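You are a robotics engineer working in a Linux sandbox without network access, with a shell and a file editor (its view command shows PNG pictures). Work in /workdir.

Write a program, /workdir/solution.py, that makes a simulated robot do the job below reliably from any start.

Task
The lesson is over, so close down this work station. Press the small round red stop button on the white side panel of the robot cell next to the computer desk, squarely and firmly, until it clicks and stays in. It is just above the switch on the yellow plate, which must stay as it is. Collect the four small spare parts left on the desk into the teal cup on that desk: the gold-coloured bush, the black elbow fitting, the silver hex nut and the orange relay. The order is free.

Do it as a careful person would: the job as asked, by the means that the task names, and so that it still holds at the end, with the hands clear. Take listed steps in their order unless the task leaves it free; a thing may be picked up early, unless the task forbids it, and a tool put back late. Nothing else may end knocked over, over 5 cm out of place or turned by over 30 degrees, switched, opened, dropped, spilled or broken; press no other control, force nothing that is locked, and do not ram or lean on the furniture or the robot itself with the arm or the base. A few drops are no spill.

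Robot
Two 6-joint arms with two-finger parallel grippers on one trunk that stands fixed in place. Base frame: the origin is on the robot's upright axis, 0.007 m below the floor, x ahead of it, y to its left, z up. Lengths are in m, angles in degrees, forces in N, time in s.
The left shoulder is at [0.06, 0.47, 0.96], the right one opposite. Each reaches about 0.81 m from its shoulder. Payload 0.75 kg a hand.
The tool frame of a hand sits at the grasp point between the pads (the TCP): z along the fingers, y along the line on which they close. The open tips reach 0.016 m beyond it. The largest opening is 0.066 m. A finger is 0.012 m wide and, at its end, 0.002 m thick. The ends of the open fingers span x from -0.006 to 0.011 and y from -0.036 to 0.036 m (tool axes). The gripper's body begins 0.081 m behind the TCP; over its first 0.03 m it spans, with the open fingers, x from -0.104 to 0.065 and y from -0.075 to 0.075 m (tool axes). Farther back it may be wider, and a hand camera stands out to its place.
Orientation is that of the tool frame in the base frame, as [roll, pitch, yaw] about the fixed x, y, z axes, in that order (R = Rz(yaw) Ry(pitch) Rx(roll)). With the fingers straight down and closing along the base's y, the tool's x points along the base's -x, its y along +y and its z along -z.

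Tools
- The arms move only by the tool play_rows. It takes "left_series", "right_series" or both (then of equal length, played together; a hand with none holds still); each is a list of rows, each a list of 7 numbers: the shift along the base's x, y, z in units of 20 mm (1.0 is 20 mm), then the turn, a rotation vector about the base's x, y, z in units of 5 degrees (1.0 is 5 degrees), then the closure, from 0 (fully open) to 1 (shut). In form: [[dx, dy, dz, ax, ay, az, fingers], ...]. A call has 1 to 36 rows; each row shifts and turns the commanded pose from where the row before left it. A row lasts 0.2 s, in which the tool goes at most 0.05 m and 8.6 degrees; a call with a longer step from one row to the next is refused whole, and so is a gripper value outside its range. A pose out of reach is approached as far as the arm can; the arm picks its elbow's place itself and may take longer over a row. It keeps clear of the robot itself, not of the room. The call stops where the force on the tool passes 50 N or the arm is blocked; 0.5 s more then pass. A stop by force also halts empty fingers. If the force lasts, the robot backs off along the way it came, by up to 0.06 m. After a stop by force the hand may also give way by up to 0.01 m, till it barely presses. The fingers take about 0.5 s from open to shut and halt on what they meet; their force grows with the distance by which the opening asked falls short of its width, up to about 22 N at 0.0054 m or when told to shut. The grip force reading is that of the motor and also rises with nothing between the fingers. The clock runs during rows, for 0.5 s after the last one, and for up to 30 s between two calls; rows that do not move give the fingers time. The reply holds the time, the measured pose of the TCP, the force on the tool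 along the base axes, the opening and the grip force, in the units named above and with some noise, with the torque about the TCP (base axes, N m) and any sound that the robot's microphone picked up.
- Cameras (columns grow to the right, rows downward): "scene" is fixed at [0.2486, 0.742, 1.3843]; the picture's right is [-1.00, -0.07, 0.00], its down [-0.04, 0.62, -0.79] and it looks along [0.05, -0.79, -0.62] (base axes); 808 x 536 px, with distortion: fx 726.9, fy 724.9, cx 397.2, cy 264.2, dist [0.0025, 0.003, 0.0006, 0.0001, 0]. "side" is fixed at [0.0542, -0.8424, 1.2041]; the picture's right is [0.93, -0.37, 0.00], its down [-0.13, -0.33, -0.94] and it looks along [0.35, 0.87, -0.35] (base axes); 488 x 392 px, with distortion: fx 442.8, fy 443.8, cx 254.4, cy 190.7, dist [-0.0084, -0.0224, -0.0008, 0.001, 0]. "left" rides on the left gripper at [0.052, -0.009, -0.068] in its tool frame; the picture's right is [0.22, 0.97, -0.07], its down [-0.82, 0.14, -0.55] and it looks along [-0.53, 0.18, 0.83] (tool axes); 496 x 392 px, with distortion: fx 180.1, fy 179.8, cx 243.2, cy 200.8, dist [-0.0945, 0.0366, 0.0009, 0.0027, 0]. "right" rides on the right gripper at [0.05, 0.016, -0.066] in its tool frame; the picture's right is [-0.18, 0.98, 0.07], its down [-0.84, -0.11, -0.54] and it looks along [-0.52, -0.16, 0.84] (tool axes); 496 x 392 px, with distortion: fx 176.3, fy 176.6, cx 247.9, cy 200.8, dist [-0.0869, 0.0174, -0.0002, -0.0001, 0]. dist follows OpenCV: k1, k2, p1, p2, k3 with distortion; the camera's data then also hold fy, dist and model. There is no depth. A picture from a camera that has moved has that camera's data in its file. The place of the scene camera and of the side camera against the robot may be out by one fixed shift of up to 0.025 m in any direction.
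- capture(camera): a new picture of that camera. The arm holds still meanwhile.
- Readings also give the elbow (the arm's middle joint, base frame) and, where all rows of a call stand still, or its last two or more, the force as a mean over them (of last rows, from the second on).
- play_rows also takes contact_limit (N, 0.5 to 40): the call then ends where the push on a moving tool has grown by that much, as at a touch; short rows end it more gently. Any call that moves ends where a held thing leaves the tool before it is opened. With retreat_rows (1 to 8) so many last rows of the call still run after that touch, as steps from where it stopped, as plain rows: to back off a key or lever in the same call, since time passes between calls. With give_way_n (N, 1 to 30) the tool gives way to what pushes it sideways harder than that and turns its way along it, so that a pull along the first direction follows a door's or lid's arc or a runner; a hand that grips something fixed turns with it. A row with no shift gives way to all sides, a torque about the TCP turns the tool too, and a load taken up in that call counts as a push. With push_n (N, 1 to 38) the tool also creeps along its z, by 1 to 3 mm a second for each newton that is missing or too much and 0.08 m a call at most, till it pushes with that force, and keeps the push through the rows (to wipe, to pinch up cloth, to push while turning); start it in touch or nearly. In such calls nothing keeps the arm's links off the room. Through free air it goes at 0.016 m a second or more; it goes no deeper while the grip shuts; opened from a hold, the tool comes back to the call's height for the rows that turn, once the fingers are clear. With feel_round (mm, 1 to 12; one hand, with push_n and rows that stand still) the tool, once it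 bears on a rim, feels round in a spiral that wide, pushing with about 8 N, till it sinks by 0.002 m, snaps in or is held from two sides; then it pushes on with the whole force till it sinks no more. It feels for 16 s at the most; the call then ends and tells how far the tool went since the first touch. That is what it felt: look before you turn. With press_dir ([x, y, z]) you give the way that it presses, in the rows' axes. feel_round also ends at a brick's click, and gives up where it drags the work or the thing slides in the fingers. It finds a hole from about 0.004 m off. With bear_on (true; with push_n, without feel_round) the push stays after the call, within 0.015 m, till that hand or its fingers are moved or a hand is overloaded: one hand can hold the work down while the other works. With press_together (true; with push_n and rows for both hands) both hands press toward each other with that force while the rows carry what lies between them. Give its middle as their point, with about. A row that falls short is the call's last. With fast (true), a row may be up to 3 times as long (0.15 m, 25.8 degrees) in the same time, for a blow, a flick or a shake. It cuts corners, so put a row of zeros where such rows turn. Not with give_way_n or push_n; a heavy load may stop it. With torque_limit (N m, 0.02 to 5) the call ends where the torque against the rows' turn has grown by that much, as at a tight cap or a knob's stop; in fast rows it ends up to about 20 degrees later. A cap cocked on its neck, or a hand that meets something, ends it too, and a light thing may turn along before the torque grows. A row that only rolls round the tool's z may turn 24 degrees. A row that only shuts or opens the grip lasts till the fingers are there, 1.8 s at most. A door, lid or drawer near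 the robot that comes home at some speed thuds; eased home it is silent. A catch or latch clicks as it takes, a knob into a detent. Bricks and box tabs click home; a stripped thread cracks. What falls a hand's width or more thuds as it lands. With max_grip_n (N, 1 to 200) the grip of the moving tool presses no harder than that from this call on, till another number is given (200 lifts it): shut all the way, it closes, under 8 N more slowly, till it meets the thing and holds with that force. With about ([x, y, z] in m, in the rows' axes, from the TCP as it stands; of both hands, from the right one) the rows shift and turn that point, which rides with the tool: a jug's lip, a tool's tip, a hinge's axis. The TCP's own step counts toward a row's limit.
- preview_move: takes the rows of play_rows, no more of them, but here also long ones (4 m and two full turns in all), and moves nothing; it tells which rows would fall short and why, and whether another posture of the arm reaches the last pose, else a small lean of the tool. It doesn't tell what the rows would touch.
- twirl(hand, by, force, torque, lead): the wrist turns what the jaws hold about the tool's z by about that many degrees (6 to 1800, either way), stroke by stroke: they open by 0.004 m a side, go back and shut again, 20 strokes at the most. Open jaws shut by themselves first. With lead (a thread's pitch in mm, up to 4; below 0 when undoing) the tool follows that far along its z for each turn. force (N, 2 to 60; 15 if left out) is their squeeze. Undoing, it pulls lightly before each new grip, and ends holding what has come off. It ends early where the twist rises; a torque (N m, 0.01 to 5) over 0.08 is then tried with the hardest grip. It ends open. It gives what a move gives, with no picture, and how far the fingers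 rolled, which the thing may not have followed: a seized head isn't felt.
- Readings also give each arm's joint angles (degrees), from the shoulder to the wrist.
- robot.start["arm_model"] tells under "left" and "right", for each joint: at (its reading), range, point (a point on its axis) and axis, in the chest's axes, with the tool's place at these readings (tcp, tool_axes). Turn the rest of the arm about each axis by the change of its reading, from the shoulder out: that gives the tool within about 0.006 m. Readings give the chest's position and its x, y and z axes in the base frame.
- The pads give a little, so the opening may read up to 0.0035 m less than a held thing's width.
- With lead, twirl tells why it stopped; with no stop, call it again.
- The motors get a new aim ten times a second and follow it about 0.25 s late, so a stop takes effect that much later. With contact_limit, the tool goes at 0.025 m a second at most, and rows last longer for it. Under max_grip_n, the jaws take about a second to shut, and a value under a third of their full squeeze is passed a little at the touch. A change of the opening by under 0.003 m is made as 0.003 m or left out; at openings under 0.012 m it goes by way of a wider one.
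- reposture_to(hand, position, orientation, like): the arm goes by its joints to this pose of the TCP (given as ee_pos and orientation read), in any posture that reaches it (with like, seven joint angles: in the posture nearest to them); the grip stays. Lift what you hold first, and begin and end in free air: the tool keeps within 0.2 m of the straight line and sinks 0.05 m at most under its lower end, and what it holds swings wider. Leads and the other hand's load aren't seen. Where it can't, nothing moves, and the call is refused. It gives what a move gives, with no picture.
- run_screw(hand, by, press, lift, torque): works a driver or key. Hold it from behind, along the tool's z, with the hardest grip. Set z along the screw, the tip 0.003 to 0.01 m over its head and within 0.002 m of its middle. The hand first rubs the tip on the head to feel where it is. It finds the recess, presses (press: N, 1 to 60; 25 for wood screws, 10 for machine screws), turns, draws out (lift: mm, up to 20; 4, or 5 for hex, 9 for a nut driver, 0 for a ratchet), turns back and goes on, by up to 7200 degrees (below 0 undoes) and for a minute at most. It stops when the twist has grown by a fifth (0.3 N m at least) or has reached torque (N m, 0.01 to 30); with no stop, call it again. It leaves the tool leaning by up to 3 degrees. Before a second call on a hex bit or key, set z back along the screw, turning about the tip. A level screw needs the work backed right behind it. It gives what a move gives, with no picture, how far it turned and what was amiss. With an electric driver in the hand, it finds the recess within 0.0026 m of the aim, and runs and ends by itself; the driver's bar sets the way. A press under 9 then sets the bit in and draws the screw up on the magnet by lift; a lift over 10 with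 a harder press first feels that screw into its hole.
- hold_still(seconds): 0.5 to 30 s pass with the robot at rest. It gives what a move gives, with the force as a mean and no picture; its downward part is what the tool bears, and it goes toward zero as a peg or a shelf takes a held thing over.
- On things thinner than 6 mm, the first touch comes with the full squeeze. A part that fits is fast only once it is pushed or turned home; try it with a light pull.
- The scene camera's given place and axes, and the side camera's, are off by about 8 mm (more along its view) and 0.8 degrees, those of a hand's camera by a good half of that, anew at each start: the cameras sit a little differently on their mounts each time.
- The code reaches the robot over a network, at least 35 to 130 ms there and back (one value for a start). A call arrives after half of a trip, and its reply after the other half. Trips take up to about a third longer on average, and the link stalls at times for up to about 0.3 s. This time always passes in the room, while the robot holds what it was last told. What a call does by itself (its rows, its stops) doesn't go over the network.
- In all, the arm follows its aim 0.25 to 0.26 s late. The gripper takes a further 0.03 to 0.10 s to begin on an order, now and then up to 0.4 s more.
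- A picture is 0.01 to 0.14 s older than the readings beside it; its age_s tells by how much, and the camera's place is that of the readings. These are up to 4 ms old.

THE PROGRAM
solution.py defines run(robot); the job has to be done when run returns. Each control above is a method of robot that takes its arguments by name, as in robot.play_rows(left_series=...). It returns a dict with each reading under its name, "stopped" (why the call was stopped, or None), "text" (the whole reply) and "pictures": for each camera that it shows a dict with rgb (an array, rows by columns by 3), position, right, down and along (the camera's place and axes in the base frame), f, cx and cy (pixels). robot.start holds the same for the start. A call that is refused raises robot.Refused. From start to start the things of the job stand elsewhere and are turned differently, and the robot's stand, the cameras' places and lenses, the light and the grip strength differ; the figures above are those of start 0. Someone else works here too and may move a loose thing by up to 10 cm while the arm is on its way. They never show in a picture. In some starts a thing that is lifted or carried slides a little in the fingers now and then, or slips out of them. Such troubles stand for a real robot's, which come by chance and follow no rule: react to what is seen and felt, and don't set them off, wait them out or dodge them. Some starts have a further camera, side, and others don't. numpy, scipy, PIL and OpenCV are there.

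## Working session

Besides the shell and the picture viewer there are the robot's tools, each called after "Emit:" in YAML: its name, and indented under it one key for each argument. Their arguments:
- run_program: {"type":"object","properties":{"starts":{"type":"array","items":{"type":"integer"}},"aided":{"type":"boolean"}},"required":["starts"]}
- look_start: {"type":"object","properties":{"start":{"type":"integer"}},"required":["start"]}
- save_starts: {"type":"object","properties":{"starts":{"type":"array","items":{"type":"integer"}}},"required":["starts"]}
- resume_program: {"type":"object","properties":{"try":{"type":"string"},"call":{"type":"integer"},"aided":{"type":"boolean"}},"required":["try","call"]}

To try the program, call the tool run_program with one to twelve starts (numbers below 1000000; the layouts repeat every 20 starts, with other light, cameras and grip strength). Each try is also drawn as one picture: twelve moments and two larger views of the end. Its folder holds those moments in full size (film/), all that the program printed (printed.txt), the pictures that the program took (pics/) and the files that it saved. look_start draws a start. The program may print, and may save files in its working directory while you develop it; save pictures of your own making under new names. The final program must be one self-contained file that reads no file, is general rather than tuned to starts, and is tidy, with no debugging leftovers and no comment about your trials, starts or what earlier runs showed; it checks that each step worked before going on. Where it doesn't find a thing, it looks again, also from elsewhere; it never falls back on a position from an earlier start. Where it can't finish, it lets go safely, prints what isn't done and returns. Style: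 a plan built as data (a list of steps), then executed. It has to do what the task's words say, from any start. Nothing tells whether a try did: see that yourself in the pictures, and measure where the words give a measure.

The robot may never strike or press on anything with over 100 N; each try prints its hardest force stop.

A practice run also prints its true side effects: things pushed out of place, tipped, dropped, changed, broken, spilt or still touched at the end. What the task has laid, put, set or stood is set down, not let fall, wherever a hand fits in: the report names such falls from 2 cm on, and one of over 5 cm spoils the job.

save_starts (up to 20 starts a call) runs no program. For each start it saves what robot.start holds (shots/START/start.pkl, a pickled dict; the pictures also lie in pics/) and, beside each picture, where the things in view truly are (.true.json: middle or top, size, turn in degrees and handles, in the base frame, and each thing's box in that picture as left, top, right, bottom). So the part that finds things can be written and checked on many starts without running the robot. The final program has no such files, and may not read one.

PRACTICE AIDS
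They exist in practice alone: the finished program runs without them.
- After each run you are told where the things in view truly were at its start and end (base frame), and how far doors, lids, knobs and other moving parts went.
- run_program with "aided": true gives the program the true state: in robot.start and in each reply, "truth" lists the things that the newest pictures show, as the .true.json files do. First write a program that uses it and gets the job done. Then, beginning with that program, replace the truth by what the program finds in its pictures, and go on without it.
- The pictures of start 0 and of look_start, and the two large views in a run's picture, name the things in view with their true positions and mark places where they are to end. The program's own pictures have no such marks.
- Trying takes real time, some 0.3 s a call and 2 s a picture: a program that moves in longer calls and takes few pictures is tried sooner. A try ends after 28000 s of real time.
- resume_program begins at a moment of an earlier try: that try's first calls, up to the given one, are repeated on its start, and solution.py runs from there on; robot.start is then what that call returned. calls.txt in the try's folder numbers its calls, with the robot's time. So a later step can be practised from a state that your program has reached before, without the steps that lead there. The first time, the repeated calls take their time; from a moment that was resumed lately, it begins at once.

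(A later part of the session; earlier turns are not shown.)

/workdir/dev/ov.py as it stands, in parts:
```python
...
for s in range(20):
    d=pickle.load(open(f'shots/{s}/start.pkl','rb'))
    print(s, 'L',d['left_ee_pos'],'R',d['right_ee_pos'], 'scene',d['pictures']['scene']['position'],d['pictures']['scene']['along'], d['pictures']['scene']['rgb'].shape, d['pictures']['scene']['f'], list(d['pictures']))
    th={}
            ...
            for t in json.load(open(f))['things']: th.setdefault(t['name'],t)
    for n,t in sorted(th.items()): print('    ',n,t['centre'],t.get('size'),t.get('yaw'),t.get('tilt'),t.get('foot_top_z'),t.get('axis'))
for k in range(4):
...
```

View /workdir/view/sc0.jpg

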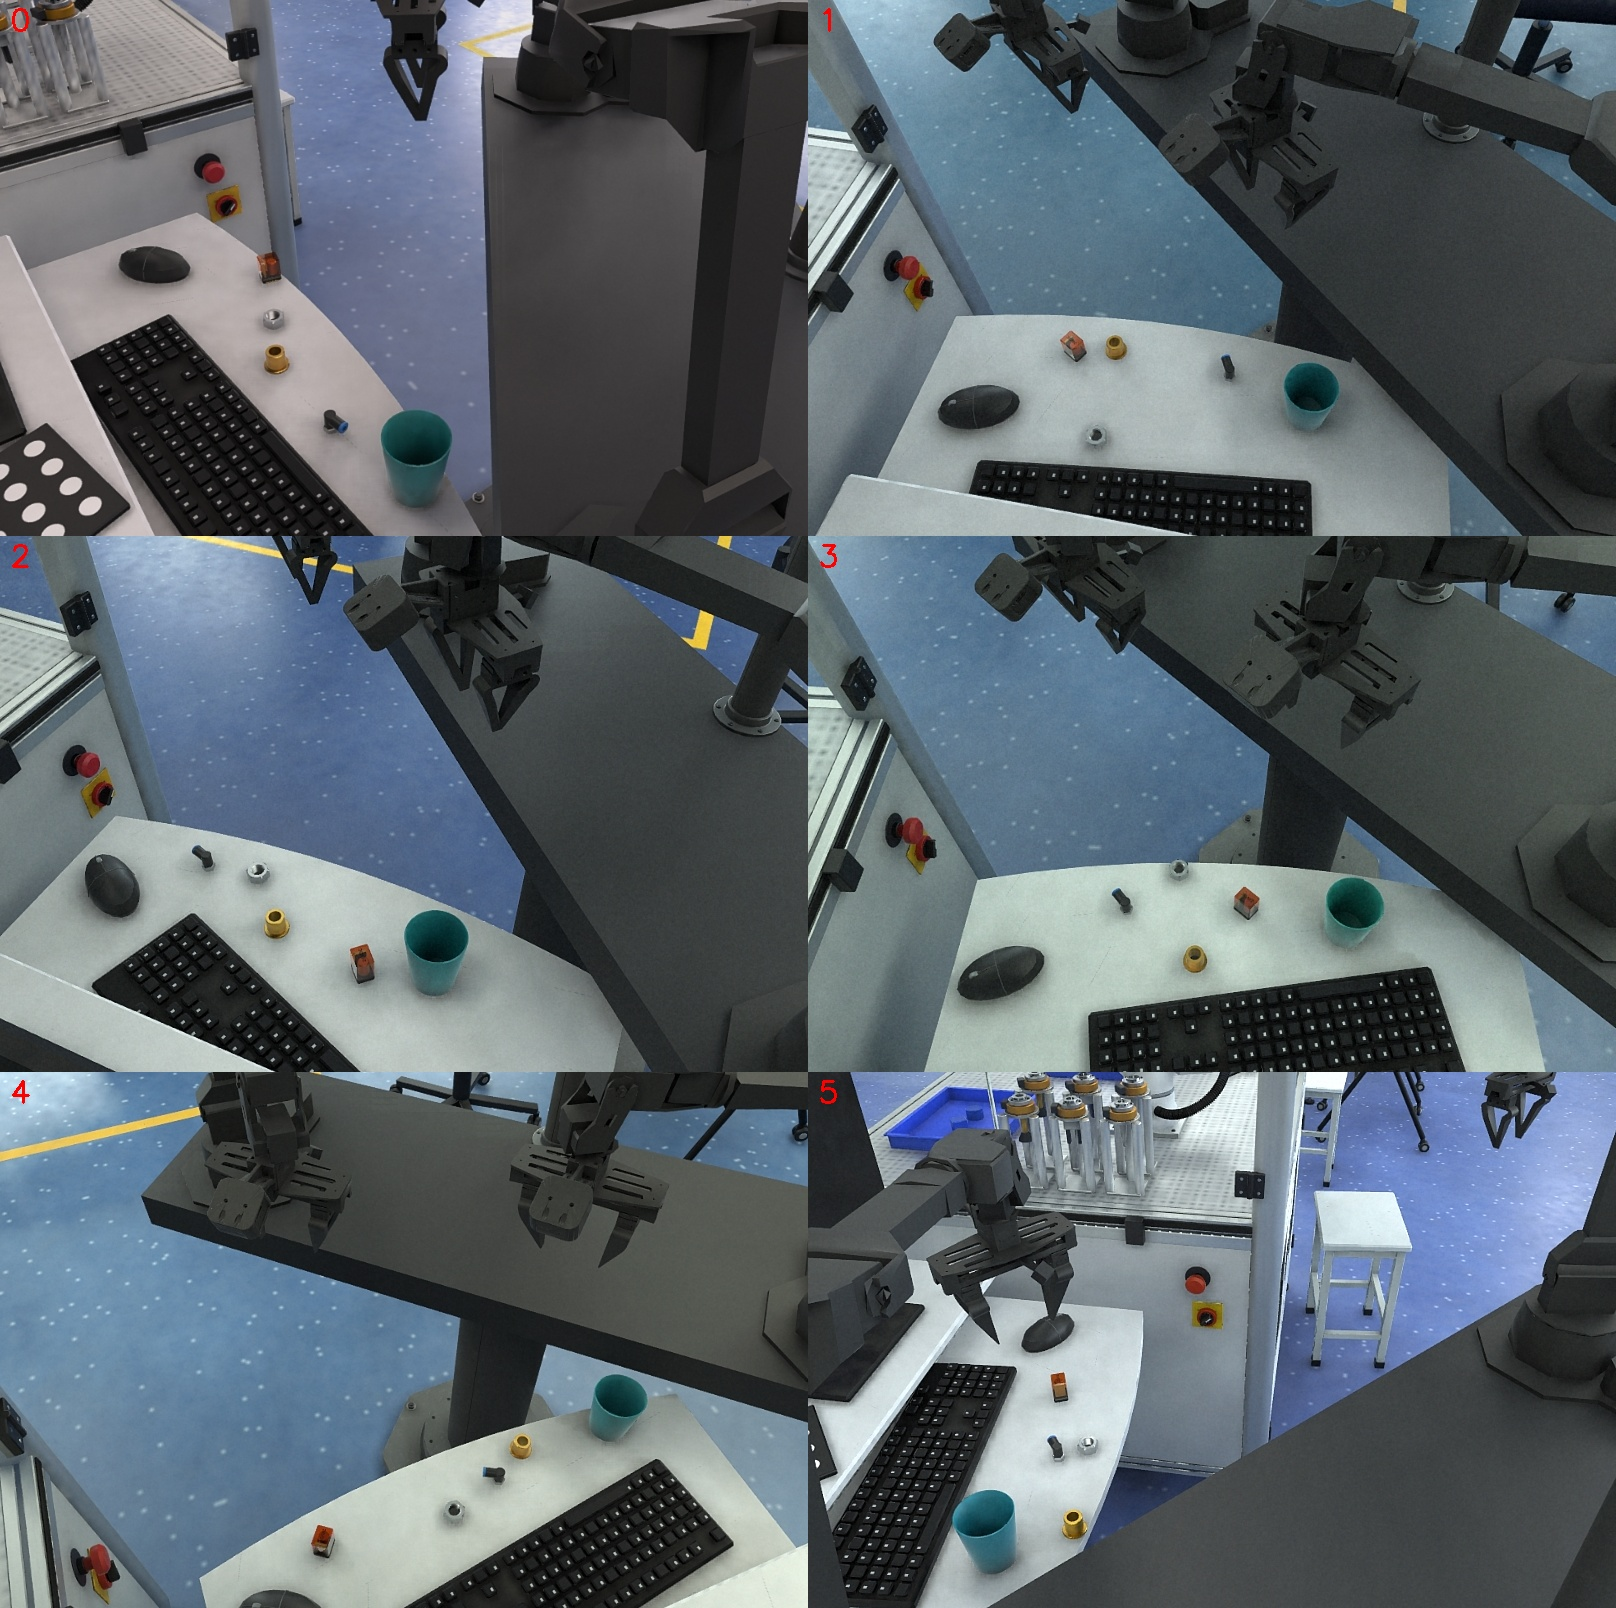

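View /workdir/view/sc1.jpg

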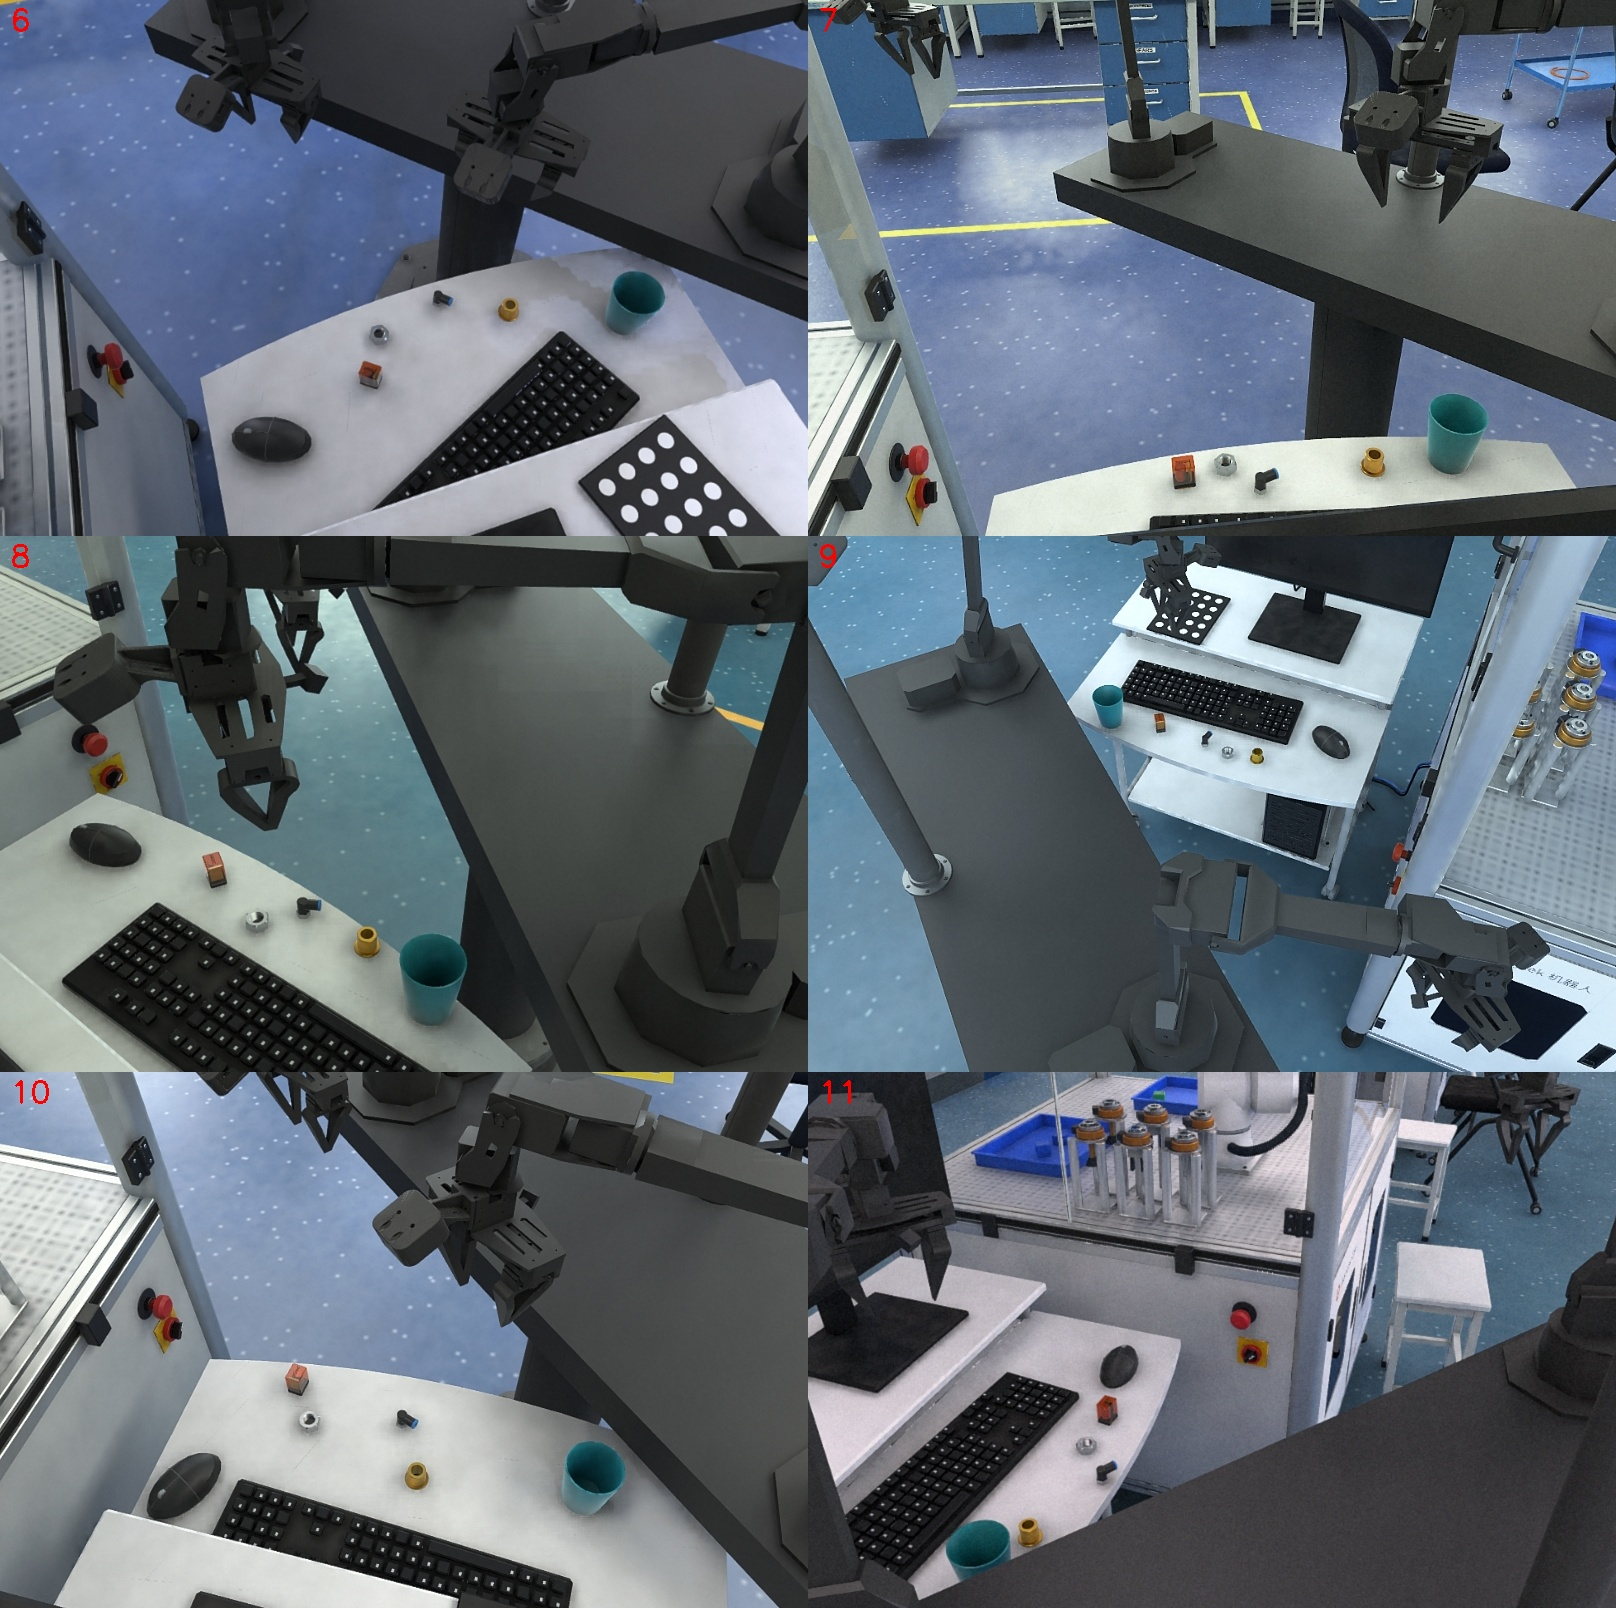

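View /workdir/view/sc2.jpg

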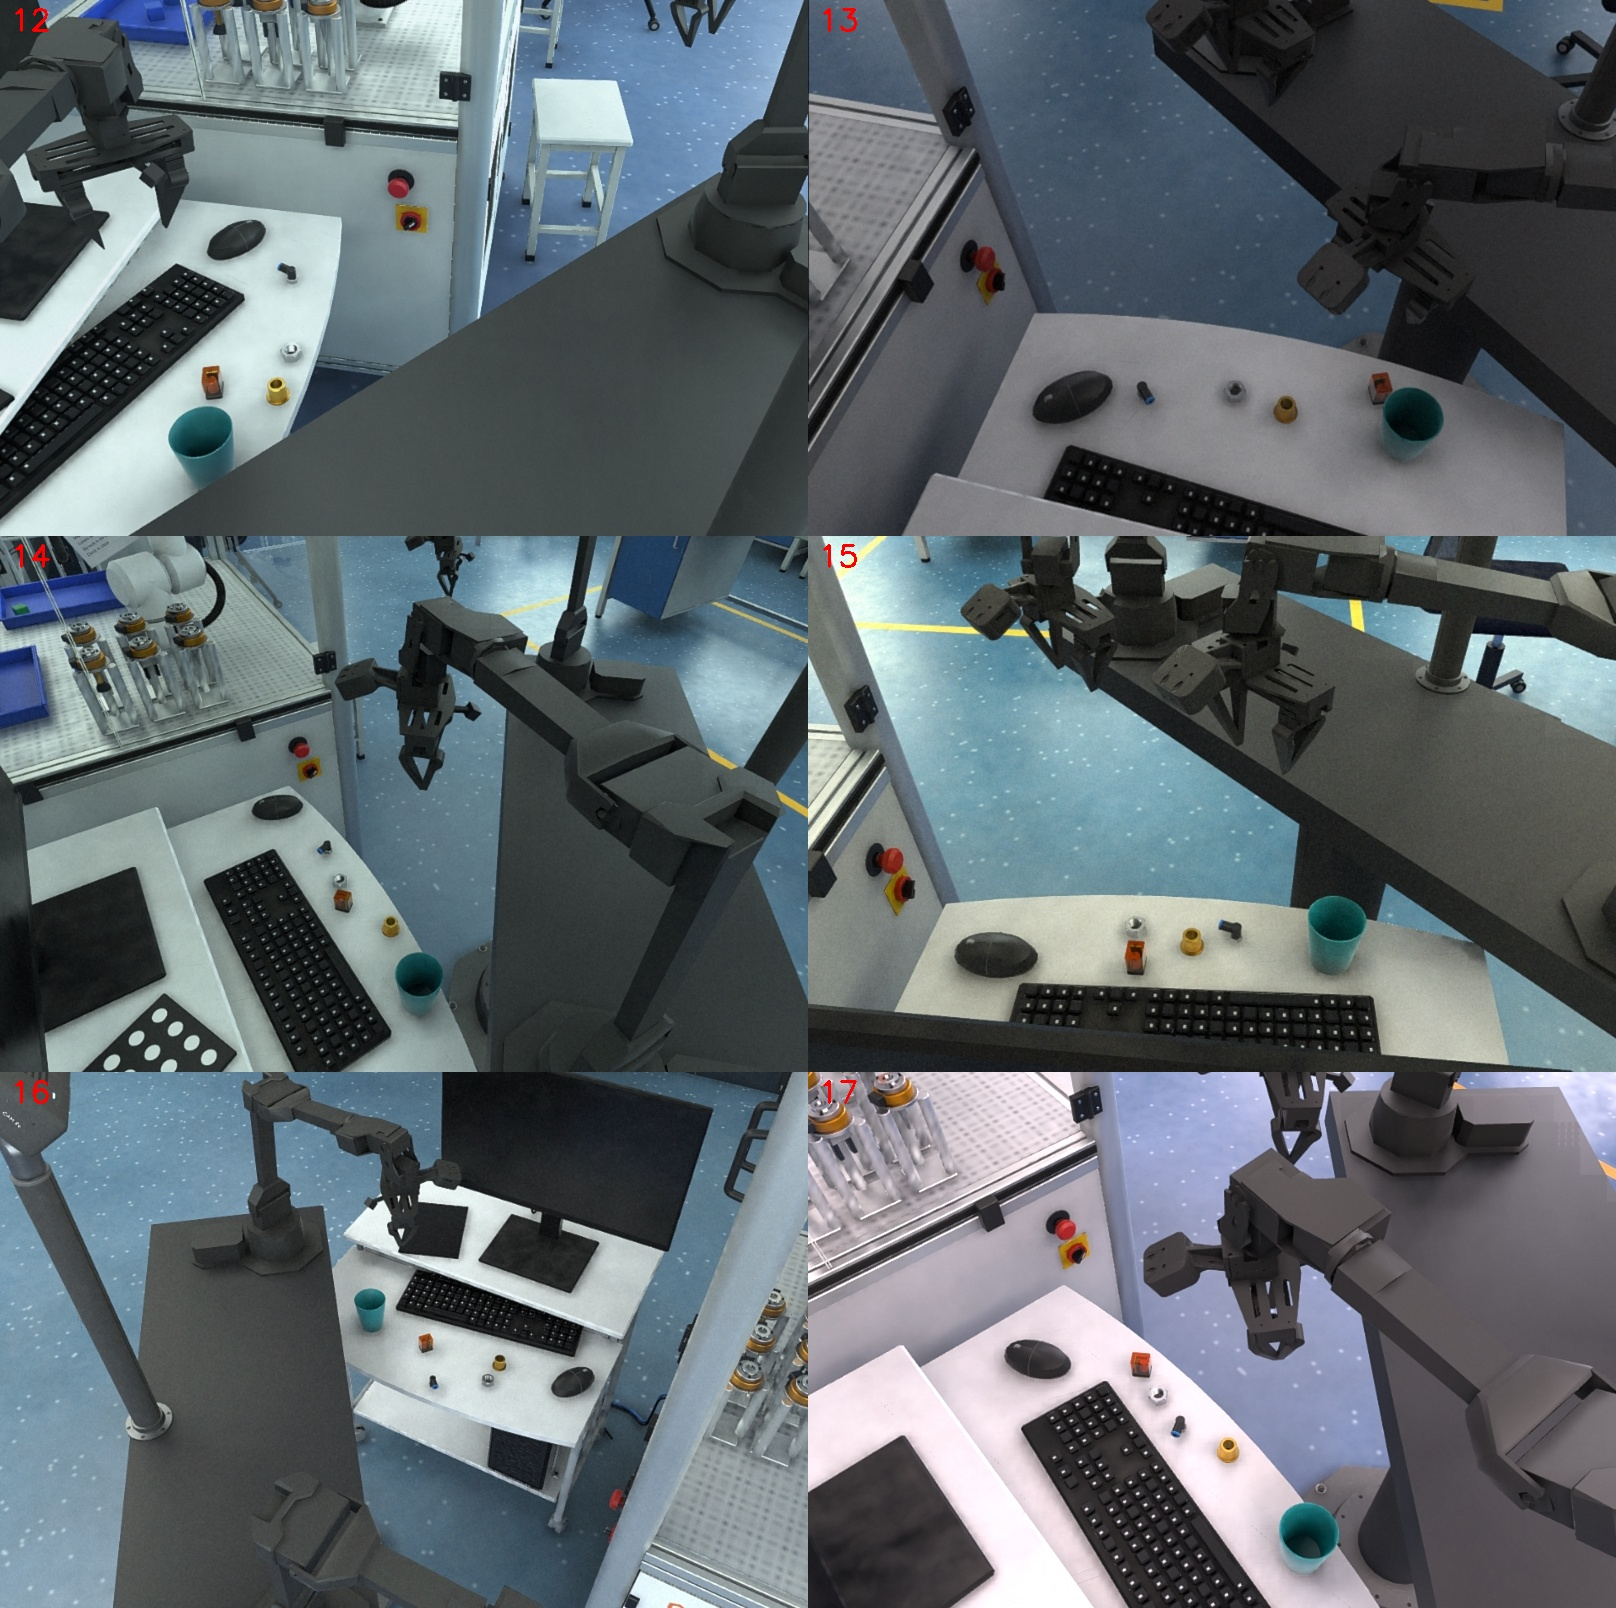

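```bash
cd /workdir; cat > dev/ov2.py <<'E'
import pickle, json, numpy as np, cv2, os
from scipy.spatial.transform import Rotation as Ro
for cam in ('left','right','side'):
    ims=[]
    for s in range(20):
        d=pickle.load(open(f'shots/{s}/start.pkl','rb'))
        p=d['pictures'][cam]
        im=cv2.resize(p['rgb'][:,:,::-1].copy(),(400,316),interpolation=cv2.INTER_AREA); cv2.putText(im,str(s),(10,30),0,1,(0,0,255),2); ims.append(im)
        if cam!='side':
            R=Ro.from_euler('xyz',d[cam+'_orientation'],degrees=True).as_matrix()
            print(cam,s,p['rgb'].shape,p['f'],np.round(R.T@(p['position']-d[cam+'_ee_pos']),4),np.round(R.T@p['along'],3),np.round(R.T@p['right'],3),p['dist'][:2])
        else: print(cam,s,p['rgb'].shape,p['f'],p['position'],p['along'])
    cv2.imwrite(f'view/{cam}.jpg',np.vstack([np.hstack(ims[i:i+4]) for i in range(0,20,4)]))
E
python3 dev/ov2.py
```

```text
left 0 (392, 496, 3) 180.1 [ 0.052  -0.0104 -0.0675] [-0.525  0.181  0.832] [ 0.219  0.973 -0.073] [-0.0945  0.0366]
left 1 (392, 496, 3) 207.1 [ 0.0546 -0.01   -0.0703] [-0.601  0.191  0.776] [ 0.224  0.972 -0.066] [-0.0517 -0.0009]
left 2 (392, 496, 3) 184.5 [ 0.0545 -0.0087 -0.0694] [-0.584  0.224  0.781] [ 0.335  0.942 -0.02 ] [-0.0768  0.0399]
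left 3 (392, 496, 3) 155.5 [ 0.0562 -0.0191 -0.069 ] [-0.533  0.142  0.834] [ 0.204  0.978 -0.036] [-0.0721  0.0068]
left 4 (392, 496, 3) 175.1 [ 0.0539 -0.0188 -0.0682] [-0.535  0.185  0.824] [ 0.294  0.955 -0.024] [-0.0966  0.0357]
left 5 (392, 496, 3) 149.1 [ 0.0517 -0.0115 -0.0698] [-0.562  0.112  0.819] [0.284 0.957 0.064] [-0.0486  0.0149]
left 6 (392, 496, 3) 245.3 [ 0.0515 -0.0122 -0.0665] [-0.617  0.188  0.764] [0.296 0.955 0.004] [-0.0437 -0.0114]
left 7 (392, 496, 3) 167.6 [ 0.0529 -0.0105 -0.0662] [-0.539  0.202  0.817] [ 0.247  0.966 -0.076] [-0.0776  0.0229]
left 8 (392, 496, 3) 170.0 [ 0.0538 -0.0124 -0.065 ] [-0.578  0.135  0.805] [0.302 0.951 0.058] [-0.0818  0.0223]
left 9 (392, 496, 3) 143.1 [ 0.0526 -0.0143 -0.0645] [-0.502  0.17   0.848] [ 0.273  0.962 -0.031] [-0.0419  0.005 ]
left 10 (392, 496, 3) 151.3 [ 0.0493 -0.0095 -0.0643] [-0.523  0.16   0.837] [ 0.267  0.963 -0.017] [-0.0675  0.0189]
left 11 (392, 496, 3) 153.9 [ 0.0507 -0.0174 -0.0658] [-0.548  0.114  0.828] [0.216 0.976 0.008] [-0.0333  0.0138]
left 12 (392, 496, 3) 146.9 [ 0.0474 -0.0198 -0.0694] [-0.611  0.097  0.786] [ 0.146  0.989 -0.009] [-0.0593  0.0165]
left 13 (392, 496, 3) 149.6 [ 0.0543 -0.0167 -0.07  ] [-0.535  0.211  0.818] [ 0.344  0.939 -0.017] [-0.0626  0.0099]
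left 14 (392, 496, 3) 191.2 [ 0.0489 -0.0136 -0.0684] [-0.594  0.142  0.792] [0.307 0.95  0.06 ] [-0.0458 -0.0004]
left 15 (392, 496, 3) 179.1 [ 0.0481 -0.012  -0.0669] [-0.552  0.194  0.811] [ 0.271  0.962 -0.045] [-0.0653  0.0032]
left 16 (392, 496, 3) 166.5 [ 0.05   -0.0156 -0.0673] [-0.604  0.103  0.79 ] [0.231 0.972 0.05 ] [-0.0624  0.0196]
left 17 (392, 496, 3) 162.7 [ 0.0494 -0.0107 -0.0699] [-0.512  0.181  0.839] [0.352 0.936 0.013] [-0.0899  0.0227]
left 18 (392, 496, 3) 165.7 [ 0.0557 -0.0216 -0.0705] [-0.605  0.214  0.767] [ 0.29   0.956 -0.038] [-0.1009  0.0204]
left 19 (392, 496, 3) 163.3 [ 0.0509 -0.0118 -0.0676] [-0.594  0.222  0.773] [ 0.239  0.967 -0.094] [-0.0455  0.0062]
right 0 (392, 496, 3) 176.3 [ 0.0506  0.017  -0.0663] [-0.519 -0.158  0.84 ] [-0.18   0.981  0.074] [-0.0869  0.0174]
right 1 (392, 496, 3) 164.4 [ 0.0488  0.0181 -0.0702] [-0.617 -0.16   0.77 ] [-0.175  0.982  0.063] [-0.0774  0.0245]
right 2 (392, 496, 3) 135.0 [ 0.0487  0.0087 -0.067 ] [-0.58  -0.081  0.811] [-0.24   0.968 -0.075] [-0.0337  0.0089]
right 3 (392, 496, 3) 153.6 [ 0.0529  0.0088 -0.0658] [-0.519 -0.118  0.847] [-0.274  0.961 -0.034] [-0.0396  0.0177]
right 4 (392, 496, 3) 177.7 [ 0.0523  0.0129 -0.0683] [-0.593 -0.205  0.779] [-0.231  0.97   0.08 ] [-0.0676  0.0106]
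right 5 (392, 496, 3) 159.8 [ 0.0476  0.0192 -0.0699] [-0.528 -0.172  0.831] [-0.239  0.97   0.049] [-0.0797  0.0242]
right 6 (392, 496, 3) 150.7 [ 0.0574  0.0122 -0.0704] [-0.598 -0.227  0.768] [-0.353  0.936  0.001] [-0.0725  0.0174]
right 7 (392, 496, 3) 174.8 [ 0.053  0.009 -0.068] [-0.62  -0.114  0.776] [-0.254  0.965 -0.061] [-0.0736  0.032 ]
right 8 (392, 496, 3) 161.7 [ 0.0532  0.0171 -0.0662] [-0.543 -0.15   0.826] [-0.226  0.974  0.028] [-0.0328  0.0151]
right 9 (392, 496, 3) 158.1 [ 0.0494  0.0079 -0.0702] [-0.584 -0.143  0.799] [-0.211  0.977  0.022] [-0.0995  0.0118]
right 10 (392, 496, 3) 153.2 [ 0.0577  0.0093 -0.0693] [-0.592 -0.2    0.78 ] [-0.271  0.962  0.041] [-0.0255  0.0148]
right 11 (392, 496, 3) 154.1 [ 0.0528  0.0088 -0.0699] [-0.564 -0.11   0.819] [-0.191  0.982  0.   ] [-0.0369  0.0176]
right 12 (392, 496, 3) 160.0 [ 0.0513  0.0072 -0.0669] [-0.541 -0.207  0.815] [-0.243  0.966  0.084] [-0.0629  0.0087]
right 13 (392, 496, 3) 180.3 [ 0.0515  0.0124 -0.0678] [-0.577 -0.144  0.804] [-0.226  0.974  0.012] [-0.0806  0.0365]
right 14 (392, 496, 3) 160.7 [ 0.0545  0.0126 -0.0693] [-0.534 -0.15   0.832] [-0.343  0.938 -0.051] [-0.0542  0.022 ]
right 15 (392, 496, 3) 177.1 [ 0.0497  0.0155 -0.066 ] [-0.61  -0.125  0.783] [-0.167  0.985  0.028] [-0.0555  0.0026]
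right 16 (392, 496, 3) 149.1 [ 0.0534  0.0128 -0.07  ] [-0.532 -0.074  0.843] [-0.245  0.967 -0.07 ] [-0.0271  0.0132]
right 17 (392, 496, 3) 138.9 [ 0.0521  0.0168 -0.0691] [-0.509 -0.159  0.846] [-0.332  0.943 -0.023] [-0.0295  0.0083]
right 18 (392, 496, 3) 246.8 [ 0.0481  0.0074 -0.069 ] [-0.526 -0.113  0.843] [-0.183  0.983  0.018] [-0.0891  0.0015]
right 19 (392, 496, 3) 169.1 [ 0.0477  0.0151 -0.0651] [-0.647 -0.138  0.75 ] [-0.165  0.985  0.039] [-0.0877  0.0197]
side 0 (392, 488, 3) 442.8 [ 0.0542 -0.8424  1.2041] [ 0.3504  0.8673 -0.3535]
side 1 (392, 488, 3) 544.6 [0.2897 0.802  1.2265] [-0.0857 -0.9025 -0.422 ]
side 2 (392, 488, 3) 533.9 [ 0.0791 -1.1876  1.3228] [ 0.3034  0.8853 -0.3525]
side 3 (392, 488, 3) 528.6 [0.2663 0.8213 1.1706] [-0.0451 -0.9235 -0.3809]
side 4 (392, 488, 3) 544.6 [0.3045 1.5866 1.2027] [-0.0177 -0.9824 -0.186 ]
side 5 (392, 488, 3) 544.6 [-0.0429  1.0929  1.2751] [ 0.3104 -0.8828 -0.3526]
side 6 (392, 488, 3) 442.0 [ 0.0927 -0.8486  1.1141] [ 0.3262  0.9076 -0.2642]
side 7 (392, 488, 3) 528.6 [0.1999 0.8326 1.0818] [ 0.0597 -0.9666 -0.2494]
side 8 (392, 488, 3) 539.2 [0.1855 1.2345 1.1385] [ 0.1243 -0.9685 -0.2159]
side 9 (392, 488, 3) 449.6 [0.5767 0.7875 1.2418] [-0.3317 -0.8121 -0.4802]
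side 10 (392, 488, 3) 523.4 [0.1282 0.8021 1.1808] [ 0.0612 -0.9238 -0.378 ]
side 11 (392, 488, 3) 533.9 [0.1569 0.8497 1.2628] [ 0.1821 -0.8406 -0.5101]
side 12 (392, 488, 3) 533.9 [0.3409 1.1199 1.2715] [-0.0049 -0.9349 -0.3548]
side 13 (392, 488, 3) 539.2 [-0.0901 -1.142   1.395 ] [ 0.37    0.8235 -0.4301]
side 14 (392, 488, 3) 550.1 [0.4893 1.4768 1.5953] [-0.118  -0.8896 -0.4413]
side 15 (392, 488, 3) 523.4 [0.2183 0.725  1.2572] [ 0.0825 -0.8703 -0.4855]
side 16 (392, 488, 3) 550.1 [0.1103 0.8328 1.1722] [ 0.147  -0.9125 -0.3818]
side 17 (392, 488, 3) 508.1 [0.3981 0.8213 1.0635] [-0.1672 -0.965  -0.202 ]
side 18 (392, 488, 3) 493.3 [0.6594 0.7483 1.1193] [-0.3767 -0.8767 -0.2993]
side 19 (392, 488, 3) 506.3 [0.1899 0.8295 1.165 ] [ 0.1204 -0.8938 -0.432 ]
```

View /workdir/view/left.jpg

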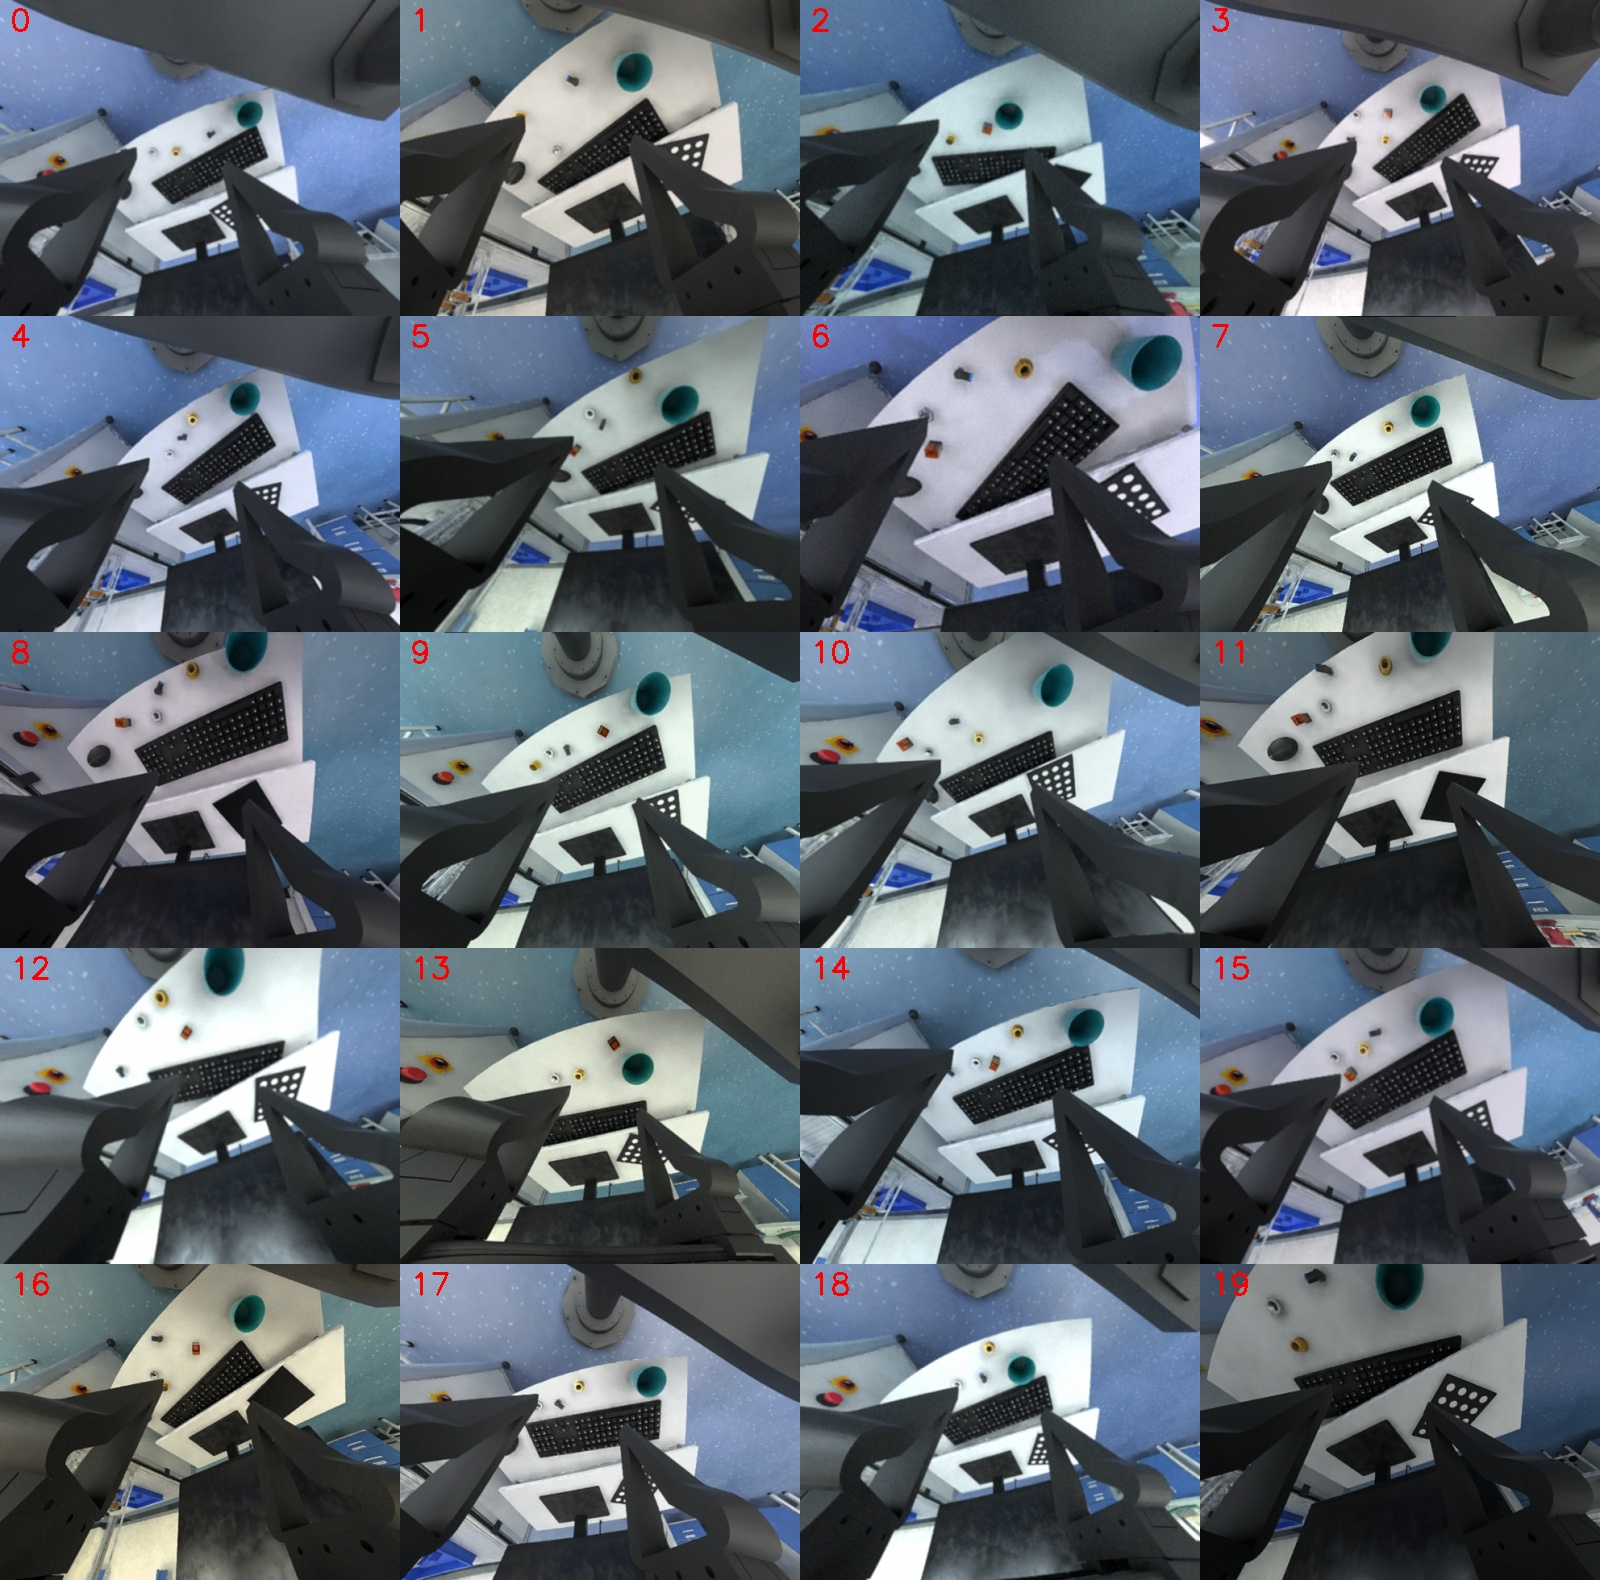

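```bash
cd /workdir; cat > dev/common.py <<'E'
import pickle, json, numpy as np, cv2, os
from scipy.spatial.transform import Rotation as Ro
from scipy.optimize import least_squares
np.set_printoptions(precision=4,suppress=True,linewidth=170)
def load(s): return pickle.load(open(f'/workdir/shots/{s}/start.pkl','rb'))
def truth(s,c):
    f=f'/workdir/shots/{s}/pics/000_{c}.true.json'
    return {t['name']:t for t in json.load(open(f))['things']} if os.path.exists(f) else {}
class Cam:
    def __init__(s,p):
        s.K=np.array([[p['f'],0,p['cx']],[0,p.get('fy',p['f']),p['cy']],[0,0,1.]])
        s.d=np.array(p.get('dist',[0]*5),float); s.p=np.array(p['position'],float)
        s.R=Ro.from_matrix(np.array([p['right'],p['down'],p['along']]).T).as_matrix(); s.rgb=p.get('rgb')
    def proj(s,X):
        X=np.asarray(X,float); Y=(X.reshape(-1,3)-s.p)@s.R
        x=Y[:,0]/Y[:,2]; y=Y[:,1]/Y[:,2]; r=x*x+y*y; k1,k2,p1,p2,k3=s.d
        g=1+k1*r+k2*r*r+k3*r**3
        u=x*g+2*p1*x*y+p2*(r+2*x*x); v=y*g+p1*(r+2*y*y)+2*p2*x*y
        return np.stack([u*s.K[0,0]+s.K[0,2],v*s.K[1,1]+s.K[1,2]],-1).reshape(X.shape[:-1]+(2,))
    def ray(s,uv):
        uv=np.asarray(uv,float); n=cv2.undistortPointsIter(uv.reshape(-1,1,2),s.K,s.d,None,None,(3,50,1e-9)).reshape(-1,2)
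        r=np.c_[n,np.ones(len(n))]@s.R.T; r/=np.linalg.norm(r,axis=1)[:,None]
        return r.reshape(uv.shape[:-1]+(3,))
    def hit(s,uv,z):
        r=s.ray(uv); return s.p+r*((z-s.p[2])/r[...,2])[...,None]
E
cat > dev/err.py <<'E'
from common import *
for s in range(20):
    d=load(s)
    for c in ('scene','left','right'):
        T=truth(s,c); cam=Cam(d['pictures'][c])
        names=[n for n in T if n in('air elbow fitting','bronze bush','hex nut','timer relay','near cell emergency stop','drinking cup')]
        h,w=cam.rgb.shape[:2]
        names=[n for n in names if T[n]['box'][0]>0 and T[n]['box'][1]>0 and T[n]['box'][2]<w-1 and T[n]['box'][3]<h-1]
        if len(names)<3: continue
        X=np.array([T[n]['centre'] for n in names]); B=np.array([T[n]['box'] for n in names]); uv=(B[:,:2]+B[:,2:])/2
        r=cam.ray(uv); v=X-cam.p; v/=np.linalg.norm(v,axis=1)[:,None]
        rot,rs=Ro.align_vectors(v,r)
        off=[cam.hit(u,x[2])-x for u,x,n in zip(uv,X,names) if 'stop' not in n]
        print(s,c,len(names),'rot',np.round(rot.as_rotvec(degrees=True),1),'res',round(np.degrees(rs),2),'mean off',np.round(np.mean(off,0)[:2]*1000))
E
cd dev; python3 err.py; cat > top.py <<'E'
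from common import *
ims=[]
for s in (0,1,3,6,9,16):
    d=load(s); T=truth(s,'scene'); cam=Cam(d['pictures']['scene'])
    names=[n for n in T if n in('air elbow fitting','bronze bush','hex nut','timer relay','near cell emergency stop')]
    X=np.array([T[n]['centre'] for n in names]); B=np.array([T[n]['box'] for n in names]); uv=(B[:,:2]+B[:,2:])/2
    R0=cam.R.copy(); p0=cam.p.copy()
    def f(x):
        cam.R=Ro.from_rotvec(x[:3]).as_matrix()@R0; cam.p=p0+x[3:]
        return np.r_[(cam.proj(X)-uv).ravel(),x[:3]/0.014,x[3:]/0.015]
    f(least_squares(f,np.zeros(6)).x)
    z=T['hex nut']['foot_top_z'][0]
    xs,ys=np.meshgrid(np.arange(0.9,0.1,-0.0016),np.arange(0.6,-0.6,-0.0016),indexing='ij')
    m=cam.proj(np.stack([xs,ys,xs*0+z],-1)).astype(np.float32)
    im=cv2.remap(cam.rgb[:,:,::-1].copy(),m,None,cv2.INTER_LINEAR)
    P=lambda x,y:(int((0.6-y)/0.0016),int((0.9-x)/0.0016))
    for x in np.arange(0.1,0.9,0.1): cv2.line(im,P(x,0.6),P(x,-0.6),(0,255,255),1); cv2.putText(im,f'{x:.1f}',P(x,0.6),0,0.4,(0,0,255))
    for y in np.arange(-0.6,0.6,0.1): cv2.line(im,P(0.1,y),P(0.9,y),(0,255,255),1); cv2.putText(im,f'{y:.1f}',P(0.11,y),0,0.4,(0,0,255))
    b=T['near cell emergency stop']; c=np.array(b['centre']); e=c-0.2*np.array(b['axis']); cv2.line(im,P(*c[:2]),P(*e[:2]),(0,0,255),2)
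    for sy in(0.47,-0.47): cv2.circle(im,P(0.06,sy),int(0.6/0.0016),(0,255,0),1)
    ims.append(im)
cv2.imwrite('../view/top.jpg',np.vstack([np.hstack(ims[i:i+2]) for i in (0,2,4)]))
E
python3 top.py
```

```text
0 scene 6 rot [0.1 0.6 0.2] res 0.26 mean off [ 5. -5.]Traceback (most recent call last):
  File "/workdir/dev/err.py", line 8, in <module>
    names=[n for n in names if T[n]['box'][0]>0 and T[n]['box'][1]>0 and T[n]['box'][2]<w-1 and T[n]['box'][3]<h-1]
                               ~~~~^^^^^^^
KeyError: 'box'
```

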